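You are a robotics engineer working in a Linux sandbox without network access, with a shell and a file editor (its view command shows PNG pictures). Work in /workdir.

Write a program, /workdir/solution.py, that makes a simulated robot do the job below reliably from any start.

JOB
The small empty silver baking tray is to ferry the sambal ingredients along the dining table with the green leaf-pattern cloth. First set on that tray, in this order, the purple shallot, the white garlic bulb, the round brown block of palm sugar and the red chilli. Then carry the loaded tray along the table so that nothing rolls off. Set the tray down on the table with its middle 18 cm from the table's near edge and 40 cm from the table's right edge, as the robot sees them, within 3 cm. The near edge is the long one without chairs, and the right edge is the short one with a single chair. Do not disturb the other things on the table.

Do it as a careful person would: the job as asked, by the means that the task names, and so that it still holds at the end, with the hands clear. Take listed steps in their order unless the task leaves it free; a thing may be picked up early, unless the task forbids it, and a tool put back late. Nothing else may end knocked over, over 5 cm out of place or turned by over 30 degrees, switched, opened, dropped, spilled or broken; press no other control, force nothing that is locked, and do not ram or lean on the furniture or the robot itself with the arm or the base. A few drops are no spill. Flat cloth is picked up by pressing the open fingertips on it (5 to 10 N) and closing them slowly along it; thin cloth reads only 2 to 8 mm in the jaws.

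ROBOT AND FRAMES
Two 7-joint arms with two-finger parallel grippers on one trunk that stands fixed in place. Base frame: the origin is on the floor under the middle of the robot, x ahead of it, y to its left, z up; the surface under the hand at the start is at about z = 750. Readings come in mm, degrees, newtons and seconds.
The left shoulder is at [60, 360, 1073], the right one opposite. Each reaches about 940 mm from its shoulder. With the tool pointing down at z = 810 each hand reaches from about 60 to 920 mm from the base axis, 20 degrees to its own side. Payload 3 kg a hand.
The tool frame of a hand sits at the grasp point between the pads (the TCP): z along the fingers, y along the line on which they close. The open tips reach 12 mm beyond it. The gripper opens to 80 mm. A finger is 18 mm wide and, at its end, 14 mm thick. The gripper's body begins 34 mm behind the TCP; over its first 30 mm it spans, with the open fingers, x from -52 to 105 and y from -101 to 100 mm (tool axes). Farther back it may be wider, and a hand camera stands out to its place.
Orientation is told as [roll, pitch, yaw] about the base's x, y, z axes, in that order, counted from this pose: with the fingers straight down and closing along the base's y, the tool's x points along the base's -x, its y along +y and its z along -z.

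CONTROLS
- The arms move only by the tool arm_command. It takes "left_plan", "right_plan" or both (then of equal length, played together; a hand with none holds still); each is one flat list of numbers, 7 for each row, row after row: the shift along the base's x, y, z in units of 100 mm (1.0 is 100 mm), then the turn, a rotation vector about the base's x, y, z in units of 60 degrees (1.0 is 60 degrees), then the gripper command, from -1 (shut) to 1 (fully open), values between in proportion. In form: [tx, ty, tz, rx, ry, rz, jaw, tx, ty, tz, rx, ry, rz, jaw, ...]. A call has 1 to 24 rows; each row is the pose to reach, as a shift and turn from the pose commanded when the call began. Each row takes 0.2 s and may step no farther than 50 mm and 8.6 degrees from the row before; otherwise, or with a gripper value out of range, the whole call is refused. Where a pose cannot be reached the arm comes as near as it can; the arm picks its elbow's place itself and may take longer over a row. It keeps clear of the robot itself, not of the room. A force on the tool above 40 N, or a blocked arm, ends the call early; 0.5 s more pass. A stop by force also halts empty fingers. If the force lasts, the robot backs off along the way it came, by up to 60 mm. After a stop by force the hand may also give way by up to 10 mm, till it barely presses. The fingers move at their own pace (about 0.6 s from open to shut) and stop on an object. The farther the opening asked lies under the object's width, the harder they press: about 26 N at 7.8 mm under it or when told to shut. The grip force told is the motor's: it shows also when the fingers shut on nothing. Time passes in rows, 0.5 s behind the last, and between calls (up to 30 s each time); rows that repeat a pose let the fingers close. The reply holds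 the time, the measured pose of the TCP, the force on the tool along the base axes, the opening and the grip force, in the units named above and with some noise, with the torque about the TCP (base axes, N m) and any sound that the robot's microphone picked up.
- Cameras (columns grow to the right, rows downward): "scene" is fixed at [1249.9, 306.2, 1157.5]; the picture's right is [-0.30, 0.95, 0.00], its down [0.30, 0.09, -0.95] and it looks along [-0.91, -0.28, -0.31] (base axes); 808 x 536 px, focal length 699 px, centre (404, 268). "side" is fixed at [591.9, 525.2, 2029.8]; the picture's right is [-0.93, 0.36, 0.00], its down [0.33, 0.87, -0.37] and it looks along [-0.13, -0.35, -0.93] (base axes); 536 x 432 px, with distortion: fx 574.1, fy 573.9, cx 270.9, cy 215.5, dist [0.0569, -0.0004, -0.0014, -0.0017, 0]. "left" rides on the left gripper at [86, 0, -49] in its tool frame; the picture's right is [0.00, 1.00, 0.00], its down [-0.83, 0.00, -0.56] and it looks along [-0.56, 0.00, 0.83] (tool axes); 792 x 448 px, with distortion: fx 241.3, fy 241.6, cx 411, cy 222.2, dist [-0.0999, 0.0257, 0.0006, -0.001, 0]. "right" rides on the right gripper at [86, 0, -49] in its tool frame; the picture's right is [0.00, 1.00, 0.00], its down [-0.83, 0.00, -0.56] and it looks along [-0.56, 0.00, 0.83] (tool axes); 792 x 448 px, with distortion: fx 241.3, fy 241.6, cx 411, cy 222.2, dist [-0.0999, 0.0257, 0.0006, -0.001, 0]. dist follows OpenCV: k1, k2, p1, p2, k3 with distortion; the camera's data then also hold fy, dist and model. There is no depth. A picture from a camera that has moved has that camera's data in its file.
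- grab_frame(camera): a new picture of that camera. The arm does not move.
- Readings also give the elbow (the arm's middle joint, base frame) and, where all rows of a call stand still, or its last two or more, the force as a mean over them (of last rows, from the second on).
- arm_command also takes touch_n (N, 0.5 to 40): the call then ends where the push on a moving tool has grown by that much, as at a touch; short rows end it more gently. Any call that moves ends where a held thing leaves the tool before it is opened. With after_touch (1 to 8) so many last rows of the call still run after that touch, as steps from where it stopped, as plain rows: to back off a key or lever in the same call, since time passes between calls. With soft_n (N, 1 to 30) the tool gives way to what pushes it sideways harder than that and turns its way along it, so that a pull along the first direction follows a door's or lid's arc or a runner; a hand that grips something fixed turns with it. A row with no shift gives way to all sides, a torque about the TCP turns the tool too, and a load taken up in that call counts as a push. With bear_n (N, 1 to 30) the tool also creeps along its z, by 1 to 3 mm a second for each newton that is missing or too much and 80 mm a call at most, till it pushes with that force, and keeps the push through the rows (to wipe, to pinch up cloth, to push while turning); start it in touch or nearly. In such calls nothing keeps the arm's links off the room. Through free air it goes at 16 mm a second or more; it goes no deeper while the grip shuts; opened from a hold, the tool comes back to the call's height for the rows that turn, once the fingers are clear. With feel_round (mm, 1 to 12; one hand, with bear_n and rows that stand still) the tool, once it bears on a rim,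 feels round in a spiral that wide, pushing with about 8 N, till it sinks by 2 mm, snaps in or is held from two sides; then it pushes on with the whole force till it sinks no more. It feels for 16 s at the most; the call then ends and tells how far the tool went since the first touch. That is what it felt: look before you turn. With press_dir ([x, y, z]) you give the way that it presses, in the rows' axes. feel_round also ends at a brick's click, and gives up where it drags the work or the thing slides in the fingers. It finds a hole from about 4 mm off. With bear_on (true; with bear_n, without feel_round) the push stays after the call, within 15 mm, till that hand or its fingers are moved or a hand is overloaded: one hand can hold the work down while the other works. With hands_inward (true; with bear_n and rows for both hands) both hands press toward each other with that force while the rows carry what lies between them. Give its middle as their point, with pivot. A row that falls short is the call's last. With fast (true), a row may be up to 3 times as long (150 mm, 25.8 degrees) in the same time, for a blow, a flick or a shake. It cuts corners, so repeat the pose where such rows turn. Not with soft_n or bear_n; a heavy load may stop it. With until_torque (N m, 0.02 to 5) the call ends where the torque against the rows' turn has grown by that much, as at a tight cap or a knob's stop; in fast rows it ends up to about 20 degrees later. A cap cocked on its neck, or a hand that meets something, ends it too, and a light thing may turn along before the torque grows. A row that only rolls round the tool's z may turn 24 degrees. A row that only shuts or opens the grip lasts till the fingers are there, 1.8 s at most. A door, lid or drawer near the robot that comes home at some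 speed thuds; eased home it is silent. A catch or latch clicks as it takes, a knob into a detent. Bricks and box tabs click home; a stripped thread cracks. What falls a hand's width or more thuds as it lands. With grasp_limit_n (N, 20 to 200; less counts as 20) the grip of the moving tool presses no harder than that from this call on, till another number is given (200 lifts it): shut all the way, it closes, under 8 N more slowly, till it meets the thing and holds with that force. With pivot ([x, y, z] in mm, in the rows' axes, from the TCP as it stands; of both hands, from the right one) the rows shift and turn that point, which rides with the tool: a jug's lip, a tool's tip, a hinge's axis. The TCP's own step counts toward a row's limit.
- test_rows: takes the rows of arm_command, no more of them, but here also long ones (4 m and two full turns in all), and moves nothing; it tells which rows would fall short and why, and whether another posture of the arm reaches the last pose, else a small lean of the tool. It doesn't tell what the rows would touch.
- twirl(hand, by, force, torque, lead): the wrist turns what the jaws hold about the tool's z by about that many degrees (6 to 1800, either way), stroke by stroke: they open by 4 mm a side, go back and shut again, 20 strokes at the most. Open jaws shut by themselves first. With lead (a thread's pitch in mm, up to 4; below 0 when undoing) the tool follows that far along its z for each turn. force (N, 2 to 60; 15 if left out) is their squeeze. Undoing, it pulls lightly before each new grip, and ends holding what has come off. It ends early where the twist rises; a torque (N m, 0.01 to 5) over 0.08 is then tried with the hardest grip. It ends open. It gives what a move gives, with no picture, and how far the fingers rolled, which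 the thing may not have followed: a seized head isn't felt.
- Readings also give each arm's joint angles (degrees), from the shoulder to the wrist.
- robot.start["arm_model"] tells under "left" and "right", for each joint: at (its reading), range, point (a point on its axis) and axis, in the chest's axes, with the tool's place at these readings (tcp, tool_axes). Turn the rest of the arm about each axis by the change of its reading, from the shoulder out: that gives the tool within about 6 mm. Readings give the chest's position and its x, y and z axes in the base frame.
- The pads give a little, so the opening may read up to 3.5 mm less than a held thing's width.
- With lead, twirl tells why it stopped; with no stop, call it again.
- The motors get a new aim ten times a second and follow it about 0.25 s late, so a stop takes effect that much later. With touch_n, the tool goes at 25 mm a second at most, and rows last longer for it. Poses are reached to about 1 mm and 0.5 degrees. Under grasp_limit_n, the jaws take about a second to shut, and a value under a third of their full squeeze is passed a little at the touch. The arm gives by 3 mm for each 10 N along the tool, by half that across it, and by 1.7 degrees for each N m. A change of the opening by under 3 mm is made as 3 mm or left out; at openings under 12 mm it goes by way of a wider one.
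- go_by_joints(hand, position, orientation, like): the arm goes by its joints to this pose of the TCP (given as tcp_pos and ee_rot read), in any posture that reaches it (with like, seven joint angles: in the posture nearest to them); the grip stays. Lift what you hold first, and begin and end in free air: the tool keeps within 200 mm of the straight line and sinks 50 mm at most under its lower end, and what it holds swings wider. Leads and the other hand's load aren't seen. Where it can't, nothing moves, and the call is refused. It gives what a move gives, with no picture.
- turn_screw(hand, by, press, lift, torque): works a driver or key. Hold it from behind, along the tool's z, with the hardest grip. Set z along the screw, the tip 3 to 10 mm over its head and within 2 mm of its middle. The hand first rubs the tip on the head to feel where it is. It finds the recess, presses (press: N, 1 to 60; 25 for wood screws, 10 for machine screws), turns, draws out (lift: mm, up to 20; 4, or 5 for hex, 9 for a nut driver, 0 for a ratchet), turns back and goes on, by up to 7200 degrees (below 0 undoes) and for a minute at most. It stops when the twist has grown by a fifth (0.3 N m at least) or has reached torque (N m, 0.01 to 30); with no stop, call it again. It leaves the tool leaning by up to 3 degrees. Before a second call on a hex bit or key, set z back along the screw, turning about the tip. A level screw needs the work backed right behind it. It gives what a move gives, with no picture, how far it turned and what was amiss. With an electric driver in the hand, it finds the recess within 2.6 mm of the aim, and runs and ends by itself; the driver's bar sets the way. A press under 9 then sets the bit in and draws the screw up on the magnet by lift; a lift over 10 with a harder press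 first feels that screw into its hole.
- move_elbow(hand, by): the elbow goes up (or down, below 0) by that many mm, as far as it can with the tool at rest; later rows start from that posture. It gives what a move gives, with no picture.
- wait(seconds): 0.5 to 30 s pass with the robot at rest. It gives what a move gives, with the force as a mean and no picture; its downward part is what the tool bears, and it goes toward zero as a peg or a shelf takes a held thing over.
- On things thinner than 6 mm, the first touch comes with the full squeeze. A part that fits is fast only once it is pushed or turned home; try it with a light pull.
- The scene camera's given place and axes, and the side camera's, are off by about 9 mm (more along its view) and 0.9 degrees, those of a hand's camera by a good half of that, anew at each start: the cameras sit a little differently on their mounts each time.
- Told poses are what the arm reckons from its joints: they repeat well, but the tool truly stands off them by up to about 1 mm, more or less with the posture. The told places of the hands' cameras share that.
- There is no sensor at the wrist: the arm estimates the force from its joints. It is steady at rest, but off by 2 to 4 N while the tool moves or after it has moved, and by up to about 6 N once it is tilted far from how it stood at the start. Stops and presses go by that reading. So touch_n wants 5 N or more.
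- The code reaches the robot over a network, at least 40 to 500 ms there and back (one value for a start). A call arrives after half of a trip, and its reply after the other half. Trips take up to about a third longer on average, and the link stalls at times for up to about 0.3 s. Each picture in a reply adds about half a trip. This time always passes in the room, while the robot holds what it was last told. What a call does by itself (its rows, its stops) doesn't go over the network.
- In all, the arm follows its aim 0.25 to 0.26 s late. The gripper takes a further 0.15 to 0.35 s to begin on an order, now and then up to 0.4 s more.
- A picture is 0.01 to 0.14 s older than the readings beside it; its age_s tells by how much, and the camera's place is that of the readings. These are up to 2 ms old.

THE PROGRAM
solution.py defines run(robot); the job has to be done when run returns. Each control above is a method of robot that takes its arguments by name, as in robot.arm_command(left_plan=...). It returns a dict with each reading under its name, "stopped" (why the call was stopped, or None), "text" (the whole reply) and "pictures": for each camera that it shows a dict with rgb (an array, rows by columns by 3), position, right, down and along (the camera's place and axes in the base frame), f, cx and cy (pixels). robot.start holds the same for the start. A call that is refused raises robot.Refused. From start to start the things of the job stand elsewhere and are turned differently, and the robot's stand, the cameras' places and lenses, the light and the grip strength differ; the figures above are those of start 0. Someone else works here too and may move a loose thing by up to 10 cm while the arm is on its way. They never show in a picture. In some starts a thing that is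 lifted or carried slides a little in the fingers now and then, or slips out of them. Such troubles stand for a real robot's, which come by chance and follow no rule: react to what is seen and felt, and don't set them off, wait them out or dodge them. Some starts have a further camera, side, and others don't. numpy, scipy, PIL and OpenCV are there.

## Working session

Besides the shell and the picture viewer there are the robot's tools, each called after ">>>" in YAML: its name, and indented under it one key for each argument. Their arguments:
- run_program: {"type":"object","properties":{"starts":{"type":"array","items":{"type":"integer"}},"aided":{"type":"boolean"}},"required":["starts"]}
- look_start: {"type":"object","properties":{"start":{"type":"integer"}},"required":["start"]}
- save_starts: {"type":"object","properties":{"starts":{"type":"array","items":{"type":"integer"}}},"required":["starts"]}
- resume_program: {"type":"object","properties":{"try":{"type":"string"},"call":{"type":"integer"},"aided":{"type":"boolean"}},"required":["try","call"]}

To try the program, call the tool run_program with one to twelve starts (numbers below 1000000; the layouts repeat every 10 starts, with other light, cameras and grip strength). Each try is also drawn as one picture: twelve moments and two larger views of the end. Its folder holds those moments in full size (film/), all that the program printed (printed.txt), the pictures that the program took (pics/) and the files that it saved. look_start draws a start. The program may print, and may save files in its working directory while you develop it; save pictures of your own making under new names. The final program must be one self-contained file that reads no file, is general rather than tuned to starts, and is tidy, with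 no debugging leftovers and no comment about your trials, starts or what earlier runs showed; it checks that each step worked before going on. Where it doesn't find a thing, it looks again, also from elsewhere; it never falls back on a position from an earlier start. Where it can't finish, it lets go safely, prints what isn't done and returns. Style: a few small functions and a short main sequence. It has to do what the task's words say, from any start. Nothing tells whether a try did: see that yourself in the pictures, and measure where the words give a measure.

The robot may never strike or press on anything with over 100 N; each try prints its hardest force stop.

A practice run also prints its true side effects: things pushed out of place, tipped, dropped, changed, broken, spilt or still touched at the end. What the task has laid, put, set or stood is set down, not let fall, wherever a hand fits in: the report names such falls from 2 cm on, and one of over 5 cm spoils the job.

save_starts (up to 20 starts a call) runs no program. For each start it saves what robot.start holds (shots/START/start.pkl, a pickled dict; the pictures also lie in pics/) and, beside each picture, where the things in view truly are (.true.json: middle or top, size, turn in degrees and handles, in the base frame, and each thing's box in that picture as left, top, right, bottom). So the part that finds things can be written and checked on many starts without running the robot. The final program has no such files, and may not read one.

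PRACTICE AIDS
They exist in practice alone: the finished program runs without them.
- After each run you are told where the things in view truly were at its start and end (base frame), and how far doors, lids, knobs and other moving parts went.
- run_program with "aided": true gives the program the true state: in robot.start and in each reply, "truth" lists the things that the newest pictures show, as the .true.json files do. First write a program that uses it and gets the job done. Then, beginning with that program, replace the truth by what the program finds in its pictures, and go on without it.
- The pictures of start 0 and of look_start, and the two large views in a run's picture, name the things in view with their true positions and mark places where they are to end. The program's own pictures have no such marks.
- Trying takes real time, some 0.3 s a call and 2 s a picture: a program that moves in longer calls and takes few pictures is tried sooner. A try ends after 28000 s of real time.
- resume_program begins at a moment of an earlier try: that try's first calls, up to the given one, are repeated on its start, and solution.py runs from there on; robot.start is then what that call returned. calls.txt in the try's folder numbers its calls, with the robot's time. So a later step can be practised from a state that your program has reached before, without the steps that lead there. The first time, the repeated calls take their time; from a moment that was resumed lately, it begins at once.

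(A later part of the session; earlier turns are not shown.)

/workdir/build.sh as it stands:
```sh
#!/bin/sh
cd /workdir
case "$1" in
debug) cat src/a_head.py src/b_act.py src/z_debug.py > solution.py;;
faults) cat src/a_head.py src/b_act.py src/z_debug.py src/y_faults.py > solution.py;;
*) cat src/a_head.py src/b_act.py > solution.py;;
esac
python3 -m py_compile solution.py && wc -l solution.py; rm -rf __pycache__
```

```bash
cd /workdir; ./build.sh >/dev/null; f(){ grep -v -e ' gap ' -e '#[0-9]*+12 True.*err \[[^]]*\] $' runs/022_start$1/log.txt | awk -F'[][]' -v a=$2 -v b=$3 '$2>=a && $2<=b' | cut -c1-190; }; grep -H FAULT runs/022_start5{2,3,6,7}/log.txt | cut -c1-150; echo ==56; f 56 0 150
```

```text
runs/022_start52/log.txt:[78] FAULT False slip garlic ('left',) [[581.   20.1 817.2   0.1  -0.1  39.8]]
runs/022_start52/log.txt:[112] FAULT False belief garlic 88
runs/022_start52/log.txt:[175] FAULT False slip palm sugar ('right',) [[727.1 -31.2 804.4  -0.3  -7.9 -23.6]]
runs/022_start52/log.txt:[266] FAULT False slip chilli ('right',) [[607.7  62.1 836.5  -0.2   0.1  20.6]]
runs/022_start52/log.txt:[297] FAULT False belief tray 81
runs/022_start52/log.txt:[389] FAULT False slip tray ('right',) [[548.1 -32.6 801.3  14.6   0.   -0.4]]
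runs/022_start52/log.txt:[425] FAULT False belief tray 54
runs/022_start53/log.txt:[95] FAULT False slip palm sugar ('left',) [[581.8  32.2 824.8   0.1  -0.1   0. ]]
runs/022_start53/log.txt:[121] FAULT False belief palm sugar 28
runs/022_start56/log.txt:[14] FAULT False belief tray 89
runs/022_start56/log.txt:[45] FAULT False slip shallot ('left',) [[529.4 116.9 879.9  -0.2   0.   21.2]]
runs/022_start56/log.txt:[114] FAULT False slip garlic ('left',) [[483.4 157.2 798.5  -0.1  -0.2 -15.3]]
runs/022_start56/log.txt:[168] FAULT False belief tray 69
runs/022_start56/log.txt:[198] FAULT False belief tray 42
runs/022_start57/log.txt:[15] FAULT False belief shallot 71
runs/022_start57/log.txt:[52] FAULT False slip shallot ('left',) [[535.3 295.8 802.7  -0.2  -0.4 -38.8]]
runs/022_start57/log.txt:[111] FAULT False belief garlic 96
runs/022_start57/log.txt:[142] FAULT False belief tray 35
runs/022_start57/log.txt:[158] FAULT False slip palm sugar ('left',) [[532.5 223.6 825.6  -0.1  -0.1   4.6]]
runs/022_start57/log.txt:[287] FAULT False slip chilli ('left',) [[513.9 395.8 821.4   0.    0.    0. ]]
runs/022_start57/log.txt:[313] FAULT False belief tray 42
runs/022_start57/log.txt:[378] FAULT False slip tray ('right',) [[ 510.2 -309.9  800.2   14.8   -0.2   -0.2]]
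==56
[14] FAULT False belief tray 89
[29] PLAN shallot 2.3 (('left',), ((0, 0, 16.0),), (0,), 0, 0) [629.1 134.4 765.4   0.    0.   30. ] [525.5 102.7 769.4   0.    0.   22.4] destinations 0.3s
[31]   locate shallot #12+1 True [629.7 134.4 749.4   0. ] q [0.82] err [ 0.7 -0.6] 
[33]   locate shallot #13+1 True [629.5 134.6 749.4   0. ] q [0.84] err [ 0.5 -0.4] 
[38]    lower left -1.2  [[0.5, 0.7, 1.3]]
[38]      . left [629.3, 134.6, 764.3] [0.2, 0.0, 30.0] open 29.8 F [0.6, 0.6, 1.3] grip 17.8 
[40] TAKE shallot True
[40]    TRUTH shallot [629.0, 135.0, 770.0] -> [525.0, 103.0, 819.0] tilt 0
[40]      . left [525.1, 102.0, 813.7] [-0.2, -0.1, 22.7] open 29.8 F [1.2, -1.5, 0.5] grip 18.1 
[42]   locate tray #14+1 False None q [0.05, 0.08, 0.4, 0.37] err  
[42]    TRUTH shallot [525.0, 103.0, 819.0] -> [526.0, 103.0, 910.0] tilt 0
[42]      . left [525.8, 103.0, 904.4] [-0.2, -0.1, 22.7] open 29.8 F [0.8, -0.8, -0.4] grip 18.4 
[44]   locate tray #15+1 True [498.3 177.4 749.4  90.1] q [0.06, 0.13, 0.16, 0.88] err [ 1.3 -0.6] MOVED
[44]    TRUTH shallot [526.0, 103.0, 910.0] -> [529.0, 117.0, 885.0] tilt 0
[44]      . left [529.4, 116.9, 879.9] [-0.2, 0.0, 21.2] open 29.8 F [0.0, -1.0, 1.2] grip 18.0 
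[45] FAULT False slip shallot ('left',) [[529.4 116.9 879.9  -0.2   0.   21.2]]
[45]    TRUTH shallot [529.0, 117.0, 885.0] -> [530.0, 95.0, 771.0] tilt 62
[45] SOUND ['heard: thud']
[47]      . left [529.0, 117.2, 905.2] [-0.2, 0.1, 21.2] open 0.0 F [0.2, -0.5, 1.0] grip 0.0 
[50] BRING shallot False
[70]   locate shallot #16+12 True [530.8  99.6 753.4  20.5] q [0.74] err [0.8 4.6] MOVED
[77] PLAN shallot 22.2 (('left',), ((0, 0, 16.0),), (0,), 0, 0) [530.8  99.6 769.4   0.    0.  -84.5] [546.8 182.6 769.4   0.    0.   14.4] destinations 0.2s
[82]   locate shallot #28+1 True [531.5 100.5 753.4  20.5] q [0.71] err [1.5 5.5] 
[83]   locate shallot #29+1 True [531.5  99.6 753.4  20.5] q [0.75] err [1.5 4.6] 
[88]    lower left -0.2  [[-0.2, 0.7, 1.2]]
[88]      . left [531.3, 100.2, 769.1] [0.0, 0.5, -84.3] open 30.0 F [-0.3, -0.2, 1.6] grip 17.9 
[90] TAKE shallot True
[90]    TRUTH shallot [531.0, 96.0, 771.0] -> [550.0, 181.0, 798.0] tilt 62
[90]      . left [546.8, 182.1, 795.5] [-0.1, -0.4, -15.7] open 30.0 F [1.5, 0.1, 1.5] grip 17.6 
[93]   locate tray #30+1 True [498.5 177.7 749.4  89. ] q [0.66] err [ 1.5 -0.3] 
[93]    TRUTH shallot [550.0, 181.0, 798.0] -> [550.0, 181.0, 771.0] tilt 62
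[93]      . left [546.8, 182.8, 769.0] [-0.1, -0.4, -15.8] open 30.0 F [0.2, -0.6, 2.5] grip 17.6 touch
[97]    lower left -0.4 touch [[0.2, -0.6, 2.5]]
[97] BRING shallot True
[97]    TRUTH shallot [550.0, 181.0, 771.0] -> [551.0, 176.0, 772.0] tilt 73
[100]   locate shallot #31+1 True [546.6 178.  753.4 -15.8] q [0.69] err [-4.4  2. ] 
[100] PLAN garlic 1.5 (('left',), ((0, 0, 19.0),), (0,), 0, 0) [617.    0.7 768.4   0.    0.  -15. ] [454.9 190.6 772.4   0.    0.  -15.6] destinations 0.1s
[103]   locate garlic #32+1 True [617.    1.2 749.4   0. ] q [0.66] err [-0.   0.2] 
[105]   locate garlic #33+1 True [617.4   0.8 749.4   0. ] q [0.52] err [ 0.4 -0.2] 
[110]    lower left 0.1  [[0.1, -0.9, 2.1]]
[110]      . left [617.1, 0.1, 768.5] [0.0, 0.1, -15.3] open 46.4 F [0.1, -1.0, 2.0] grip 17.7 
[112] TAKE garlic True
[112]    TRUTH garlic bulb [617.0, 0.0, 774.0] -> [483.0, 157.0, 804.0] tilt 0
[112]      . left [483.4, 157.2, 798.5] [-0.1, -0.2, -15.3] open 46.4 F [1.0, -1.0, 1.6] grip 18.0 
[114] FAULT False slip garlic ('left',) [[483.4 157.2 798.5  -0.1  -0.2 -15.3]]
[114]    TRUTH garlic bulb [483.0, 157.0, 804.0] -> [499.0, 147.0, 778.0] tilt 0
[116]      . left [483.3, 157.0, 823.4] [-0.1, -0.2, -15.3] open 0.0 F [1.0, -1.0, 0.5] grip 9.9 
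[120] BRING garlic False
[140]   locate garlic #34+12 True [499.2 146.6 753.4 -15.3] q [0.53] err [ 0.2 -0.4] MOVED
[146] PLAN garlic 3.1 (('left',), ((0, 0, 19.0),), (0,), 0, 0) [499.2 146.6 772.4   0.    0.   29.7] [455.2 191.  772.4   0.    0.   -0.6] destinations 0.1s
[149]   locate garlic #46+1 True [498.6 146.9 753.4 -15.3] q [0.76] err [-0.4 -0.1] 
```

```bash
cd /workdir && cat solution.py | wc && cat src/a_head.py
```

```text
    797    4999   39685
"""Set the sambal ingredients on the baking tray, in order, and carry the tray to its place.

Lengths are in mm and angles in degrees, in the base frame.
A thing's place is [x, y, z of its foot, yaw]. A tool's pose is [x, y, z, roll, pitch, yaw];
"hands" names one hand or both, and "poses" holds a row for each of them.
"""
from collections import namedtuple
from functools import lru_cache
from itertools import combinations, product, repeat

import cv2
import numpy as np
from scipy.ndimage import maximum_filter1d
from scipy.optimize import least_squares, minimize
from scipy.spatial.transform import Rotation

HANDS = ("left", "right")
SHOULDERS = {"left": np.array([60, 360, 1073]), "right": np.array([60, -360, 1073])}
YAW_RANGES = {"left": (-135, 60), "right": (-60, 135)}
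PARKED = {"left": [290, 520, 1050, 0, 0, 0], "right": [290, -520, 1050, 0, 0, 0]}
# The poses of the left and right hand from which the cameras look the table over.
OUTLOOKS = np.array([[[560, 240, 1030, 0, 25, 0], [560, -240, 1030, 0, 25, 0]],
                     [[600, 440, 1030, 0, 15, -40], [600, -20, 1030, 0, 15, -40]],
                     [[770, 400, 1030, 0, 10, 0], [720, -70, 1030, 0, 10, 20]],
                     [[770, 230, 1030, 0, 10, 0], [770, -250, 1030, 0, 10, 0]],
                     [[720, 40, 1030, 0, 10, -20], [770, -440, 1030, 0, 10, 0]],
                     [[600, 20, 1030, 0, 15, 40], [600, -460, 1030, 0, 15, 40]]], float)
NOMINAL_TOP, HOVER = 750.0, 140.0

ORDER = ("shallot", "garlic", "palm sugar", "chilli")
GOAL, GOAL_SLACK = (180, 400), 12  # from the table's near and right edges
TRAY_INSIDE, TRAY_FLOOR = np.array([96, 76]), 4
# Spots on the tray, toward its right end and its far side, that leave room for the fingers.
SPOTS = {"shallot": (-5, 48), "garlic": (-12, -44), "palm sugar": (32, 3), "chilli": (-52, 0)}
ATTEMPTS = 30


class Unfinished(Exception):
    """The job can't go on."""


# ---------------------------------------------------------------- geometry

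def ramp(value, low, high):
    return np.clip((value - low) / (high - low), 0, 1)


def turn(yaw):
    c, s = np.cos(np.radians(yaw)), np.sin(np.radians(yaw))
    return np.array([[c, -s, 0], [s, c, 0], [0, 0, 1]])


def wrap(angle, period=360):
    return (angle + period / 2) % period - period / 2


def placed(points, place):
    return np.asarray(points) @ turn(place[3]).T + place[:3]


def within(points, place):
    return (np.asarray(points) - place[:3]) @ turn(place[3])


def agree(place, other, slack):
    """Whether two places or poses differ by less than so many mm and degrees, half turns aside."""
    return np.linalg.norm(place[:2] - other[:2]) < slack and abs(wrap(place[-1] - other[-1], 180)) < slack


def raised(poses, by):
    return poses + np.multiply.outer(by, [0, 0, 1, 0, 0, 0])


@lru_cache(1000)
def attitude(*angles):
    return Rotation.from_euler("xyz", angles, degrees=True).as_matrix() * [-1, 1, -1]


def tool_axes(pose):
    return attitude(*pose[3:])


def grid(low, high, z, cell):
    x, y = np.meshgrid(np.arange(low[0], high[0], cell), np.arange(low[1], high[1], cell), indexing="ij")
    return np.dstack([x, y, np.full(x.shape, z)])


def rings(*radius_and_middle):
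    """Points on level circles, each given as (radius, x, y, z)."""
    circle = np.array([turn(a)[:, 0] for a in range(0, 360, 15)])
    return np.vstack([radius * circle + middle for radius, *middle in radius_and_middle])


def bulb(radius, height):
    return rings(*[(radius * np.sin(a), 0, 0, height / 2 * (1 - np.cos(a))) for a in np.linspace(0.3, 2.84, 9)])


def gripper_boxes(opening):
    """Finger tips, finger shanks, body, fittings and camera as (low, high) corners in the tool's frame."""
    gap = opening / 2
    fingers = [[(-half, side * gap, -60), (half, side * (gap + thick), end)]
               for side in (-1, 1) for half, thick, end in ((9, 14, 12), (10, 20, -8), (11, 27, -17))]
    body = [[(-32, -102, -250), (32, 102, -34)], [(-52, -22, -250), (105, 22, -34)]]
    return np.sort(np.array(fingers + body, float), axis=1)


@lru_cache(None)
def underside(opening):
    """Points on the gripper's lower faces, in the tool's frame."""
    return np.array([(x, y, high[2]) for low, high in gripper_boxes(opening)
                     for x, y in product(*[np.linspace(low[i], high[i], int((high - low)[i] / 6) + 2) for i in (0, 1)])])


@lru_cache(None)
def swept(opening):
    """The gripper's underside and the strip between its finger tips, where nothing else may get caught."""
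    return np.vstack([underside(opening), grid((-9, -opening / 2), (10, opening / 2), 12, 6).reshape(-1, 3)])


# ---------------------------------------------------------------- the things

# outline: points whose hull shows in a picture.  profile: its heights at so many mm inside its edge.
# colour: how well a pixel's log red/green, log blue/green and relative brightness suit it.
# period: the turn after which it looks the same.  hold, width: the height at which the pads take it, and its thickness there.
# sure: the quality from which a fit is believed.
Thing = namedtuple("Thing", "outline profile colour period hold width sure")
ROUND = 1
THINGS = {
    "shallot": Thing(bulb(15.5, 31), {0: 20, 10: 32, 12: 40},
                     lambda r, b, _: ramp(r, .15, .4) * ramp(r, 1.45, 1.2) * ramp(b, -.22, -.08), ROUND, 16, 32, .42),
    "garlic": Thing(bulb(24.5, 34), {0: 22, 10: 33, 18: 36, 20: 48},
                    lambda r, b, light: ramp(r + b, -.25, -.1) * ramp(r, .35, .25) * ramp(light, .3, .9), ROUND, 19, 50, .29),
    "palm sugar": Thing(rings((30, 0, 0, 0), (29, 0, 0, 30), (27, 0, 0, 44)), {0: 45},
                        lambda r, b, _: ramp(r, .12, .35) * ramp(r, 1.15, .95) * ramp(b, -.15, -.3), ROUND, 28, 60, .35),
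    "chilli": Thing(rings((7, -35, 0, 8), (8, -15, 0, 8), (7, 14, 0, 8), (4.7, 38, 0, 7), (1.2, 61, 0, 6)), {0: 16},
                    lambda r, b, _: ramp(r, .3, .9) * ramp(b, .06, -.02) * ramp(b, -.6, -.45), 360, 14.5, 14, .32),
    "tray": Thing(rings(*product([16], (-83, 83), (-63, 63), [21.5]), *product([14], (-83, 83), (-60, 60), [0])), {4: 22, 5: TRAY_FLOOR},
                  lambda r, b, _: ramp(r + b, -.22, -.06) * ramp(abs(r - b), .4, .25), 180, 18, 4, .4),
}
# On the silver tray the garlic stands out only by being brighter and warmer.
ON_TRAY = {"garlic": THINGS["garlic"]._replace(colour=lambda r, b, light: (
    ramp(r + b, -.3, -.15) * ramp(r, .42, .3) * np.log(np.clip(light, .2, 1.5) / .2) * 2 * ramp(r - b, -.1, .6)))}


@lru_cache(None)
def solid(name):
    """Points on a thing's upper side, in its own frame."""
    thing, points = THINGS[name], grid((-100, -100), (101, 101), 0.0, 2).reshape(-1, 3)
    hull = cv2.convexHull(thing.outline[:, :2].astype(np.float32))
    depth = np.array([cv2.pointPolygonTest(hull, (x, y), True) for x, y, _ in points])
    points[:, 2] = np.interp(depth, list(thing.profile), list(thing.profile.values()))
    return points[depth > -0.5]


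def cloth_colour(r, b, _):
    return ramp(r + b, -.1, -.25) * ramp(r, .25, .15)


# ---------------------------------------------------------------- seeing

class View:
    """A picture of a hand's camera and the geometry to read it. Blinds are boxes in the tool's frame that block the sight."""

    def __init__(self, picture, hand, pose, blinds, mount, table):
        self.rgb, self.hand, self.pose, self.blinds = picture["rgb"], hand, pose, blinds
        self.told = np.array(picture["position"]), np.column_stack([picture[k] for k in ("right", "down", "along")])
        self.focal = np.array([picture["f"], picture.get("fy", picture["f"])])
        self.centre = np.array([picture["cx"], picture["cy"]])
        self.dist = picture.get("dist", np.zeros(5))
        self.log = np.log(cv2.GaussianBlur(self.rgb.astype(np.float32), (0, 0), 0.7) + 6)
        self.table, self.shades = table, {}
        self.remount(mount)

    def mounted(self, mount):
        """The camera's place and axes when it sits off its told place by a shift and a turn."""
        position, axes = self.told
        return position + axes @ mount[:3], axes @ Rotation.from_rotvec(mount[3:], degrees=True).as_matrix()

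    def remount(self, mount):
        self.position, self.axes = self.mounted(mount)
        self.free = np.ones(self.rgb.shape[:2], np.float32)
        for low, high in self.blinds:
            box = np.array(list(product(*np.linspace(np.maximum(low - 4, [-99, -80, -48]), np.minimum(high + 4, 80), 4).T)))
            pixels = self.project(self.pose[:3] + box @ tool_axes(self.pose).T)
            cv2.fillConvexPoly(self.free, cv2.convexHull(pixels.astype(np.int32)), 0)

    def project(self, points):
        seen = (points - self.position) @ self.axes
        x, y = (np.clip(seen[..., i] / np.maximum(seen[..., 2], 1e-3), -4, 4) for i in (0, 1))
        k1, k2, p1, p2, k3 = self.dist
        r = x * x + y * y
        bent = [x * k + 2 * p1 * x * y + p2 * (r + 2 * x * x), y * k + p1 * (r + 2 * y * y) + 2 * p2 * x * y]
        return (np.stack(bent, -1) * self.focal + self.centre).astype(np.float32)

    def sample(self, image, points):
        """The image's values at a 2-D array of points, and their weight: steep, unhidden sight of the table counts most."""
        pixels, sight = self.project(points), points - self.position
        steep = ramp(np.hypot(sight[..., 0], sight[..., 1]) / np.maximum(-sight[..., 2], 170), 2.0, 0.9) ** 2
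        if self.table is not None:
            behind = self.position + sight * (self.table[2] - self.position[2]) / sight[..., 2:]
            steep *= within(behind, self.table)[..., :2].min(-1) > 0
        return (cv2.remap(image, pixels, None, cv2.INTER_LINEAR),
                cv2.remap(self.free, pixels, None, cv2.INTER_NEAREST) * steep.astype(np.float32))

    def shade(self, colour):
        """How well each pixel suits a colour rule, from 0 to 1."""
        if colour not in self.shades:
            r, b = self.log[..., 0] - self.log[..., 1], self.log[..., 2] - self.log[..., 1]
            light = np.exp(self.log[..., 1])
            cloth = cloth_colour(r, b, None) * self.free > 0.5
            usual = np.percentile(light[cloth], 70) if cloth.any() else light.mean()
            self.shades[colour] = colour(r, b, light / (2.6 * usual)).astype(np.float32)
        return self.shades[colour]


def mosaic(views, colour, points):
    values, weights = np.array([view.sample(view.shade(colour), points) for view in views]).swapaxes(0, 1)
    return (values * weights).sum(0) / (weights.sum(0) + 0.02)


def cloth_features(view):
    """Features of the pattern on the table: their rough places, sight lines and descriptors."""
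    points = grid((330, -750), (1000, 750), NOMINAL_TOP, 1.5)
    grey, weight = view.sample(view.log.mean(-1), points)
    keys, descriptors = cv2.SIFT_create(1500, contrastThreshold=0.02).detectAndCompute(
        (255 * ramp(grey, 2.5, 5.3)).astype(np.uint8), cv2.erode((weight > 0.4).astype(np.uint8), np.ones((15, 15))))
    spots = points[0, 0] + 1.5 * np.array([[key.pt[1], key.pt[0], 0] for key in keys]).reshape(-1, 3)
    return spots, (spots - view.position) @ view.axes, descriptors


def calibrate(views):
    """Both cameras' true mounts and the table's height, at which the cloth's pattern agrees in all views."""
    features, pairs = [cloth_features(view) for view in views], []
    for (i, a), (j, b) in combinations([f for f in enumerate(features) if len(f[1][0]) > 1], 2):
        for best, second in cv2.BFMatcher().knnMatch(a[2], b[2], k=2):
            m, n = best.queryIdx, best.trainIdx
            if best.distance < 0.7 * second.distance and np.linalg.norm(a[0][m] - b[0][n]) < 60:
                pairs.append([[i, *a[1][m]], [j, *b[1][n]]])
    if len(pairs) < 200:
        raise Unfinished("the table's cloth isn't in sight")
    index, sight = np.array(pairs)[..., 0].astype(int), np.array(pairs)[..., 1:]

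    def misfit(x):
        positions, axes = map(np.array, zip(*[v.mounted(x[:6] if v.hand == "left" else x[6:12]) for v in views]))
        rays = np.einsum("npij,npj->npi", axes[index], sight)
        spots = positions[index] + rays * ((x[12] - positions[index, 2]) / rays[..., 2])[..., None]
        return (spots[:, 0, :2] - spots[:, 1, :2]).ravel()

    x = np.r_[np.zeros(12), NOMINAL_TOP]
    for scale in (4, 1):
        x = least_squares(misfit, x, loss="cauchy", f_scale=scale).x
    return {"left": x[:6], "right": x[6:12]}, x[12]


def find_table(views, top):
    """The place of the table's near right corner: where the cloth ends most sharply."""
    def edge(axis, yaw, across):
        steps = np.arange(*((250, 650) if axis == 0 else (-900, -350)), 1.5)
        points = np.zeros((len(steps), len(across), 3))
        points[..., axis], points[..., 1 - axis] = steps[:, None], across
        cloth = mosaic(views, cloth_colour, placed(points, [0, 0, top, yaw])).mean(1)
        rise = np.convolve(cloth, np.r_[1:7, -6:0] / 21, "valid")
        return rise.max(), steps[rise.argmax()] + 5.5 * 1.5

    (sharpness, near), yaw = max((edge(0, yaw, np.arange(-450, 450, 15)), yaw) for yaw in np.arange(-15, 15.1, 0.5))
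    side_sharpness, right = edge(1, yaw, np.arange(near + 60, near + 280, 4))
    if min(sharpness, side_sharpness) < 0.2:
        raise Unfinished("the table's edges aren't in sight")
    return np.r_[turn(yaw) @ [near, right, top], yaw]


def relief(views, table):
    """Points on top of whatever stands on the table: at each spot, the height at which the views agree best."""
    ground, heights = placed(grid((15, 15), (560, 1300), 0, 4), table), np.arange(0, 150, 5)

    def stack(height):
        colours, weights = zip(*[view.sample(view.log, ground + [0, 0, height]) for view in views])
        colours, weights = np.array(colours) - casts, np.array(weights)[..., None]
        total = weights.sum(0) + 1e-6
        return colours - (colours * weights).sum(0) / total, weights, total - (weights ** 2).sum(0) / total

    casts, costs = np.zeros((len(views), 1, 1, 3), np.float32), []
    for cast, offset, weight in zip(casts, *stack(0)[:2]):
        cast += (offset * weight).sum((0, 1)) / (weight.sum() + 1e-6)
    for height in heights:
        offsets, weights, count = stack(height)
        spread = (np.minimum(abs(offsets).mean(-1, keepdims=True), 0.3) * weights).sum(0)
        costs.append(cv2.GaussianBlur((spread + 0.03 * (height > 0)) / (count + 0.1), (0, 0), 1.8) + 0.02 * (height > 0) + 0.0002 * height)
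    rise = cv2.medianBlur(heights[np.argmin(costs, 0)].astype(np.uint8), 5)
    return (ground + rise[..., None] * [0, 0, 1])[rise > 10]


def fit_quality(views, thing, place, band=1):
    """How much more the thing's colour shows just inside its outline than just outside, from -1 to 1."""
    points, across = placed(thing.outline, place), band * np.array([-4.5, -2.5, -1, 1, 2.5, 4.5])
    level, total, count = points[:, 2].mean(), 0, 0
    for view in views:
        sight = points - view.position
        flat = view.position + sight * (level - view.position[2]) / sight[:, 2:]
        hull = flat[cv2.convexHull(flat[:, :2].astype(np.float32), returnPoints=False).ravel()]
        hull = np.vstack([hull, hull[0]])
        run = np.r_[0, np.linalg.norm(np.diff(hull, axis=0), axis=1).cumsum()]
        line = np.column_stack([np.interp(np.linspace(0, run[-1], 90, endpoint=False), run, c) for c in hull.T])
        outward = (np.roll(line, -1, 0) - np.roll(line, 1, 0)) @ turn(90)
        outward /= np.linalg.norm(outward, axis=1, keepdims=True)
        values, weights = view.sample(view.shade(thing.colour), line[:, None] + across[:, None] * outward[:, None])
        total += (values[:, :3].mean(1) - values[:, 3:].mean(1)) @ weights.min(1)
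        count += weights.min(1).mean()
    return total / 90 / max(count, 0.45)


def likely_places(views, thing, ground):
    """The best few matches of the thing's plan shape on a level 2 mm grid, within the arms' range."""
    shade = mosaic(views, thing.colour, ground + [0, 0, thing.outline[:, 2].mean()])
    half, yaws, matches = int(abs(thing.outline).max() * 0.65) + 8, range(0, thing.period, 6), []
    for yaw in yaws:
        shape = np.zeros((2 * half + 1, 2 * half + 1), np.uint8)
        corners = np.round((thing.outline @ turn(yaw).T)[:, 1::-1] / 2 + half).astype(np.int32)
        cv2.fillConvexPoly(shape, cv2.convexHull(corners), 1)
        inside, around = shape - cv2.erode(shape, np.ones((21, 21))), cv2.dilate(shape, np.ones((11, 11))) - shape
        matches.append(cv2.filter2D(shade, -1, inside / inside.sum() - around / around.sum()))
    match = np.max(matches, 0) * np.any([np.linalg.norm(ground - shoulder, axis=-1) < 960 for shoulder in SHOULDERS.values()], 0)
    peaks = np.argwhere((match == cv2.dilate(match, np.ones((15, 15)))) & (match > 0.15))
    peaks = sorted(map(tuple, peaks), key=match.__getitem__)[-3:]
    return [np.r_[ground[peak], yaws[np.argmax([m[peak] for m in matches])]] for peak in peaks]


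def refine(views, thing, place):
    """The best fitting place near the given one, and the quality of the fit."""
    free = np.eye(4)[[0, 1] if thing.period == ROUND else [0, 1, 3]]
    for band in (2.5, 1):
        best = minimize(lambda x: -fit_quality(views, thing, place + x @ free, band), np.zeros(len(free)), method="Nelder-Mead",
                        options=dict(initial_simplex=3 * band * np.eye(len(free) + 1, len(free), -1), xatol=0.3, fatol=0.002))
        place = place + best.x @ free
    return place, -best.fun
```

```bash
cd /workdir && cat src/b_act.py
```

```text
# ---------------------------------------------------------------- moving

def steps(start, end, step):
    """How many rows it takes from some poses to others."""
    shift, swing = np.linalg.norm((end - start).reshape(-1, 2, 3), axis=2).max(0)
    return int(np.ceil(max(shift / step, swing / 7.3, 1)))


def line(start, end, step):
    return np.linspace(start, end, steps(start, end, step) + 1)[1:]


class Arms:
    """The robot's two hands, with their newest readings."""

    def __init__(self, robot):
        self.robot, self.reading = robot, robot.start
        self.jaws = dict.fromkeys(HANDS, 80)

    def poses(self, hands):
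        return np.array([np.r_[self.reading[hand + "_tcp_pos"], self.reading[hand + "_ee_rot"]] for hand in hands])

    def level(self, hands):
        return self.poses(hands)[:, 2].min()

    def opening(self, hand):
        return self.reading[hand + "_opening"]

    def holding(self, hands):
        """Those of the hands that are shut on something."""
        return tuple(hand for hand in hands if self.jaws[hand] == 0 and self.opening(hand) > 2)

    def rows(self, hands, path):
        plans = {}
        for hand, start, poses in zip(hands, self.poses(hands), np.swapaxes(path, 0, 1)):
            turns = Rotation.from_matrix([tool_axes(pose) @ tool_axes(start).T for pose in poses]).as_rotvec(degrees=True)
            rows = np.c_[(poses - start)[:, :3] / 100, turns / 60, np.full(len(poses), self.jaws[hand] / 40 - 1)]
            plans[hand + "_plan"] = rows.ravel().tolist()
        return plans

    def reaches(self, hands, path):
        answer = self.robot.test_rows(**self.rows(hands, path))
        return not any(f"{hand} hand would fall short" in answer for hand in hands)

    def follow(self, hands, path, **options):
        """Play a path of poses as rows. False if the move was stopped."""
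        for first in range(0, len(path), 24):
            self.reading = self.robot.arm_command(**self.rows(hands, path[first:first + 24]), **options)
            if self.reading["stopped"]:
                return False
        return True

    def move(self, hands, poses, step=44, **options):
        return self.follow(hands, line(self.poses(hands), poses, step), **options)

    def grip(self, hands, opening, **options):
        self.jaws.update(dict.fromkeys(hands, min(opening, 80)))
        self.follow(hands, [self.poses(hands)] * 2, **options)

    def rise(self, hands, level):
        poses = self.poses(hands)
        if self.level(hands) < level - 2:
            self.move(hands, raised(poses, np.maximum(level - poses[:, 2], 0)), 25)

    def lower(self, hands, level, beyond, step):
        """Go straight down to a touch, at most so far beyond the level; an early one has to show twice. Gives the height left."""
        end = raised(self.poses(hands), level - beyond - self.level(hands))
        for force in (5, 8):
            self.move(hands, end, step, touch_n=force)
            if self.level(hands) < level + 4:
                break
        return self.level(hands) - level


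# ---------------------------------------------------------------- the scene

class Heights:
    """How high things stand, on a 2 mm grid. The heights fall off around them, so that nearness counts too."""

    def __init__(self, top, points):
        self.map = np.full((500, 1000), top, np.float32)
        np.maximum.at(self.map, self.cells(points), points[:, 2])
        for i, fall in enumerate([0] + 16 * [7]):
            near = cv2.getStructuringElement(cv2.MORPH_CROSS if i % 2 else cv2.MORPH_RECT, (3, 3))
            self.map = np.maximum(self.map, cv2.dilate(self.map, near) - fall)

    def cells(self, points):
        return tuple(np.clip(np.round((points[:, :2] - (200, -1000)) / 2).astype(int), 0, np.array(self.map.shape) - 1).T)

    def overlap(self, poses, shapes):
        """How far each point of the tools' shapes would have to rise from the poses to be clear."""
        points = np.vstack([pose[:3] + shape @ tool_axes(pose).T for pose, shape in zip(poses, shapes)])
        return self.map[self.cells(points)] - points[:, 2]


class Scene:
    """What is known of the table and the things on it."""

    def __init__(self, arms):
        self.arms, self.mounts = arms, dict.fromkeys(HANDS, np.zeros(6))
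        self.table, self.clutter, self.places = None, None, {}
        self.dropped = None  # a thing that has slipped out, to be taken up again wherever it fell
        self.misses = []  # the poses at which a hand met something unforeseen or gripped nothing
        self.in_doubt = True  # whether the table has to be looked over before anything is taken

    def look(self, hand):
        arms, half = self.arms, self.arms.opening(hand) / 2
        blinds = [*gripper_boxes(2 * half)[:-1]] + [np.array([(-half, -half, -25), (half, half, 25)]) for _ in arms.holding([hand])]
        picture = arms.robot.grab_frame(camera=hand)["pictures"][hand]
        return View(picture, hand, arms.poses([hand])[0], blinds, self.mounts[hand], self.table)

    def survey(self, shift):
        """Look the whole table over with both cameras, from outlooks shifted by so much. Gives the things that don't show."""
        arms, views, missing = self.arms, [], []
        arms.rise(HANDS, 960)
        for poses in OUTLOOKS + np.r_[shift, 0, 0, 0]:
            if not arms.move(HANDS, poses):
                raise Unfinished("something is in the arms' way")
            views += [self.look(hand) for hand in HANDS]
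        if self.table is None:
            self.mounts, top = calibrate(views)
            for view in views:
                view.remount(self.mounts[view.hand])
            self.table = find_table(views, top)
            for view in views:
                view.table = self.table
        ground = placed(grid((-20, 0), (560, 1400), 0, 2), self.table)
        for name in ("tray", *ORDER):
            place = self.locate(name, views, ground)
            if place is None:
                missing.append(name)
            else:
                self.note(name, place)
        self.clutter = relief(views, self.table)
        for name, place in self.places.items():
            hull = cv2.convexHull(placed(THINGS[name].outline, place)[:, :2].astype(np.float32))
            self.clutter = self.clutter[[cv2.pointPolygonTest(hull, (x, y), True) < -25 for x, y, _ in self.clutter]]
        return missing

    def search(self):
        """Survey the table, again from elsewhere until everything is found."""
        for shift in ((0, 0, 0), (-50, 30, 50), (0, -30, -40)):
            missing = self.survey(shift)
            self.in_doubt = bool(missing)
            if not missing:
                return
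        raise Unfinished(f"the {missing[0]} can't be found")

    def locate(self, name, views, ground):
        """A thing's place: near its last one, or else anywhere on the ground or the tray. None if it doesn't show."""
        thing, last = THINGS[name], self.places.get(name)

        def fit(start):
            on_tray = name != "tray" and self.in_tray(start)
            place, quality = refine(views, ON_TRAY.get(name, thing) if on_tray else thing,
                                    np.r_[start[:2], self.table[2] + TRAY_FLOOR * on_tray, start[3]])
            if last is not None:
                place[3] = last[3] + wrap(place[3] - last[3], thing.period)
                quality += 0.1 * ramp(np.linalg.norm((place - last)[:2]), 45, 10)
            return place, quality

        fits = [] if last is None else [fit(last)]
        if not fits or fits[0][1] < thing.sure + 0.25:
            starts = likely_places(views, thing, ground)
            if name in ON_TRAY and "tray" in self.places:
                floor = placed(grid(18 - TRAY_INSIDE, TRAY_INSIDE - 18, TRAY_FLOOR, 2), self.places["tray"])
                starts += likely_places(views, ON_TRAY[name], floor)
            fits += map(fit, starts)
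        place, quality = max(fits, key=lambda found: found[1], default=(None, 0))
        return place if quality >= thing.sure else None

    def confirm(self, hands, name):
        """Whether a thing still stands where it was. If it doesn't seem to, it is looked for from higher up."""
        before, reach = self.places[name], 260 if name == "tray" else 180
        ground = grid(before[:2] - reach, before[:2] + reach, self.table[2], 2)
        for lift in (0, 90, 60):
            self.arms.rise(hands, self.arms.level(hands) + lift)
            place = self.locate(name, [self.look(hand) for hand in hands], ground)
            close = self.arms.level(hands) < self.table[2] + HOVER - 20
            if place is not None and (not close or agree(place, before, 9)):
                if not close or name != "tray":  # from close by too little of the tray shows to measure it
                    self.note(name, place)
                return close or agree(place, before, 5)
        self.in_doubt = True
        return False

    def note(self, name, place):
        """Take a thing's new place; what lies on it has come along."""
        for other in self.load(name):
            before, rider = self.places[name], self.places[other]
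            self.places[other] = np.r_[placed(within(rider[:3], before), place), rider[3] + place[3] - before[3]]
        self.places[name] = place

    def in_tray(self, points):
        return "tray" in self.places and (abs(within(points[..., :3], self.places["tray"])[..., :2]) < TRAY_INSIDE).all()

    def load(self, name):
        """The things that lie on this one."""
        return [other for other, place in self.places.items() if name == "tray" != other and self.in_tray(place)]

    def heights(self, *without):
        things = [placed(solid(name), place) for name, place in self.places.items() if name not in without]
        return Heights(self.table[2], np.vstack([self.clutter, *things]))

    def goal(self):
        return placed((*GOAL, 0), self.table)

    def home(self, name):
        """Whether the tray stands at the goal, or another thing wholly on it."""
        if name == "tray":
            return np.linalg.norm(self.places[name][:2] - self.goal()[:2]) < GOAL_SLACK
        return self.in_tray(placed(0.7 * THINGS[name].outline, self.places[name]))

    def astray(self, names):
        return [name for name in names if name not in self.places or name == self.dropped or not self.home(name)]


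# ---------------------------------------------------------------- planning

# A way to hold a thing: its extra cost, the hands, their grasp points in the thing's frame and their attitudes counted from it.
Grip = namedtuple("Grip", "cost hands points rolls pitch yaw")
# A way to move it: the grip, the poses to take it and to leave it at, and the rule that gives the places to leave it at.
Plan = namedtuple("Plan", "cost grip start end targets")


def grips(name):
    """The tray is held by both end walls, as it sags in one hand; the grippers are staggered and lean apart to keep the wrists clear."""
    for pitch in (0, -8, -16, -24, 12):
        z = THINGS[name].hold + 0.1 * abs(pitch)
        if name == "tray":
            for cost, y in ((0, -48), (9, 48)):
                yield Grip(cost, HANDS, ((98, y, z + 2), (-98, -y, z + 2)), (-15, 15), pitch, -90)
        points = {"tray": (-98, 98), "chilli": (0, -20, 18)}.get(name, [0])
        yaws = {"tray": (-90, 90), "chilli": (0, 180)}.get(name, [0])
        yield from (Grip(0.5 * abs(x), (hand,), ((x, 0, z),), (0,), pitch, yaw) for hand, x, yaw in product(HANDS, points, yaws))


def tool_poses(grip, place, skew=0):
    yaw = wrap(place[3] + grip.yaw + skew)
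    return np.array([[*point, roll, grip.pitch, yaw] for point, roll in zip(placed(grip.points, place), grip.rolls)])


def open_width(name, skew):
    return round(min(THINGS[name].width + 20 + 0.45 * abs(wrap(skew, THINGS[name].period)), 80))


def grasps(name, grip, place):
    """The choices for taking a thing: a round one under any yaw, the chilli also askew, for the fingers to turn it square."""
    skews = {"tray": [0], "chilli": sorted(range(-48, 49, 12), key=abs)}.get(name, range(0, 360, 15))
    return [(0.25 * abs(wrap(skew, THINGS[name].period)), tool_poses(grip, place, skew), repeat(swept(open_width(name, skew))))
            for skew in skews]


def laden(name, grip):
    """The underside of each gripper together with that of the thing in it."""
    return [np.vstack([underside(THINGS[name].width + 12), (solid(name)[::3] * [1, 1, 0] - pose[:3]) @ tool_axes(pose)])
            for pose in tool_poses(grip, np.zeros(4))]


def strain(hand, pose, now):
    """The cost of a pose: an outstretched arm, a lean and a long way there. Infinite out of reach."""
    along = tool_axes(pose)[:, 2]
    arm = SHOULDERS[hand] - pose[:3] + 209 * along
    stretch = np.hypot(arm @ along, np.linalg.norm(arm - arm @ along * along) - 88)
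    if stretch > 712 or not YAW_RANGES[hand][0] <= pose[5] <= YAW_RANGES[hand][1]:
        return np.inf
    way = 0.004 * np.linalg.norm((pose - now)[:2]) + 0.02 * np.linalg.norm((pose - now)[3:])
    return 0.3 * max(stretch - 690, 0) + 0.3 * abs(pose[4]) + 0.01 * abs(pose[5]) + way


def cheapest(scene, hands, choices, heights):
    """The cost and poses of the best of the choices, which come as (extra cost, poses, shapes), the cheap ones first."""
    best, now = (np.inf, None), scene.arms.poses(hands)
    for extra, poses, shapes in choices:
        if extra >= best[0]:
            break
        cost = extra + np.mean(list(map(strain, hands, poses, now)))
        if cost < best[0]:
            cost += 0.7 * np.linalg.norm(heights.overlap(poses, shapes).clip(0))
            cost += 25 * sum(agree(poses[0], miss, 10) for miss in scene.misses)
            best = min(best, (cost, poses), key=lambda choice: choice[0])
    return best


def best_release(scene, name, grip, places, heights):
    """The cost and poses of the best of the places to leave a thing at."""
    shapes = laden(name, grip)
    return cheapest(scene, grip.hands, ((extra, tool_poses(grip, place), shapes) for extra, place in places), heights)


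def destinations(scene, name):
    """The tray goes to the goal as it is turned; the others go to their spots on it, or as near to them as they can."""
    tray = scene.places["tray"]
    if name == "tray":
        return [(0, np.r_[scene.goal(), tray[3]])]
    tray = np.r_[tray[:3], wrap(tray[3] + 90, 180) - 90]
    spots = np.mgrid[-130:131:10, -130:131:10].reshape(2, -1).T + SPOTS[name]
    choices = [(0.8 * np.linalg.norm(spot - SPOTS[name]) + 0.1 * abs(wrap(yaw - 90, THINGS[name].period / 2)),
                np.r_[placed((*spot, TRAY_FLOOR), tray), tray[3] + yaw])
               for spot in spots if (abs(spot) < TRAY_INSIDE - 12).all() for yaw in range(0, 360, 15)]
    return sorted(choices, key=lambda choice: choice[0])


def halfway(scene, name):
    """Places on the table that both hands reach, to hand a thing over."""
    near, _, top, _ = scene.table
    return [(0, np.array([near + x, y, top, scene.places[name][3] + yaw])) for x, y in product((110, 150), range(-150, 151, 50))
            for yaw in ([0] if name == "tray" else range(0, 360, 30))]


def plans(scene, name):
    """The ways to move a thing to its destination or, at a higher cost, halfway there; the best first."""
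    here, there = scene.heights(name), scene.heights(name, *scene.load(name))
    picks = {grip: cheapest(scene, grip.hands, grasps(name, grip, scene.places[name]), here) for grip in grips(name)}
    ways, onward = [], 0
    for targets in (destinations, halfway):
        places = targets(scene, name)
        puts = {grip: best_release(scene, name, grip, places, there) for grip in picks}
        ways += [Plan(grip.cost + picks[grip][0] + cost + onward, grip, picks[grip][1], end, targets)
                 for grip, (cost, end) in puts.items()]
        onward = 15 + min(grip.cost + cost for grip, (cost, _) in puts.items())
    return sorted((way for way in ways if way.cost < np.inf), key=lambda way: way.cost)


# ---------------------------------------------------------------- handling

def travel(arms, hands, targets, heights, shapes, clearance, step=40):
    """Go to the targets, or as far over them as the clearance asks, rising over what stands in the way. False if short of them."""
    start = arms.poses(hands)
    path = np.array([start, *line(start, targets, step / 2)])
    path[..., 2] += maximum_filter1d([max(heights.overlap(poses, shapes).max() + clearance, 0) for poses in path], 3)[:, None]
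    corners = [start, *path[:-1:2], path[-1]]
    arms.follow(hands, np.vstack([line(a, b, step + 4) for a, b in zip(corners, corners[1:])]))
    return abs(arms.poses(hands) - targets)[:, :2].max() < 5


def park(arms, hands):
    poses = np.array([PARKED[hand] for hand in hands])
    if hands and abs(arms.poses(hands) - poses).max() > 20:
        arms.rise(hands, 960)
        arms.move(hands, poses)


def prepare(scene, name):
    """The best plan that its arms can follow once an idle one is out of the way."""
    for plan in plans(scene, name):
        park(scene.arms, [hand for hand in HANDS if hand not in plan.grip.hands])
        path = [raised(poses, height) for poses in (plan.start, plan.end) for height in (HOVER, 0, 60)]
        if scene.arms.reaches(plan.grip.hands, path):
            return plan
    raise Unfinished(f"the {name} is out of reach")


def take(scene, name, plan):
    """Come down on a thing, looking at it again on the way, and grip it. False if it isn't held."""
    arms, thing, grip, hands, poses = scene.arms, THINGS[name], plan.grip, plan.grip.hands, plan.start
    planned = scene.places[name]
    skew = poses[0, 5] - grip.yaw - planned[3]
    arms.jaws.update(dict.fromkeys(hands, open_width(name, skew)))
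    fingers = repeat(underside(open_width(name, skew)))
    for height in [HOVER] if name == "tray" else [HOVER, max(thing.profile.values()) + 32]:
        arrived = travel(arms, hands, raised(poses, height - thing.hold), scene.heights(), fingers, 15)
        scene.confirm(hands, name)
        if not arrived or scene.in_doubt or not agree(scene.places[name], planned, 14):
            return False
        poses = tool_poses(grip, scene.places[name], skew)
    travel(arms, hands, raised(poses, 45), scene.heights(), fingers, 15)
    thin = thing.width < 20  # taken with the tips just over what they feel under it
    if arms.lower(hands, poses[0, 2], 10 * thin, 3) < 6:
        if thin:
            arms.move(hands, raised(arms.poses(hands), 1.5))
        arms.grip(hands, 0, grasp_limit_n=200 if name == "tray" else 20)
        if all(0.5 * thing.width < arms.opening(hand) < thing.width + 14 for hand in hands):
            return True
    scene.misses.append(poses[0])
    scene.in_doubt = True
    return False


def carry(scene, name, grip, poses):
    """Take the held thing low over the table to just above the poses. False if it doesn't get there."""
    clearance, step = (30, 16) if name == "tray" else (26, 30)
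    arrived = travel(scene.arms, grip.hands, poses, scene.heights(name, *scene.load(name)), laden(name, grip), clearance, step)
    return arrived and scene.arms.holding(grip.hands) == grip.hands


def bring(scene, name, plan):
    """Lower the held thing onto the best of its targets, or else back where it was. False if it has slipped from a hand."""
    arms, grip, hands = scene.arms, plan.grip, plan.grip.hands
    onto_tray = name != "tray" and plan.targets is destinations
    for slack in (10, 10, 15, 20, 25) if onto_tray else (20, 25):  # an early touch that keeps showing: it has slid in the fingers
        _, poses = best_release(scene, name, grip, plan.targets(scene, name), scene.heights(name, *scene.load(name)))
        if poses is None or scene.in_doubt or arms.holding(hands) != hands:
            break
        if carry(scene, name, grip, poses) and (not onto_tray or scene.confirm(hands, "tray")):
            if arms.lower(hands, poses[0, 2], 8, 2) < slack:
                return arms.holding(hands) == hands
            scene.misses.append(poses[0])
    if arms.holding(hands) == hands:
        carry(scene, name, grip, plan.start)
    if arms.holding(hands):
        arms.lower(arms.holding(hands), plan.start[0, 2], 8, 2)
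    return arms.holding(hands) == hands


def let_go(scene, hands):
    """Open the fingers just enough and draw the hands up."""
    arms = scene.arms
    if arms.jaws[hands[0]] == 0:
        arms.grip(hands, max(map(arms.opening, hands)) + 14)
    arms.rise(hands, scene.table[2] + HOVER + 10)


def transfer(scene, name):
    """One attempt to move a thing to where it belongs, with a look at how it went."""
    scene.dropped = None
    plan = prepare(scene, name)
    grip, hands = plan.grip, plan.grip.hands
    if not take(scene, name, plan):
        let_go(scene, hands)
        return
    if not bring(scene, name, plan):
        scene.dropped, scene.in_doubt = name, True
    pose = scene.arms.poses(hands)[0]
    yaw = pose[5] - grip.yaw
    scene.note(name, np.r_[(pose[:3] - turn(yaw) @ grip.points[0])[:2], scene.places[name][2], yaw])
    let_go(scene, hands)
    if not scene.in_doubt:
        scene.confirm(hands, name)


def finish(scene, names):
    """Bring the things to where they belong, in order, until a fresh look over the table shows them all there."""
    for _ in range(ATTEMPTS):
        if scene.in_doubt or not scene.astray(names):
            scene.search()
        if not scene.astray(names):
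            return
        transfer(scene, scene.astray(names)[0])
    raise Unfinished("too many attempts have failed")


def give_up(scene, trouble):
    """Set down whatever is held and tell what isn't done."""
    hands = scene.arms.holding(HANDS)
    if hands:
        scene.arms.lower(hands, scene.table[2], 0, 3)
        let_go(scene, hands)
    print(f"Not done, as {trouble}. Not in place: {', '.join(scene.astray((*ORDER, 'tray')))}.")


def run(robot):
    scene = Scene(Arms(robot))
    try:
        finish(scene, ORDER)
        finish(scene, (*ORDER, "tray"))
    except (Unfinished, robot.Refused) as trouble:
        give_up(scene, trouble)
    park(scene.arms, HANDS)
```

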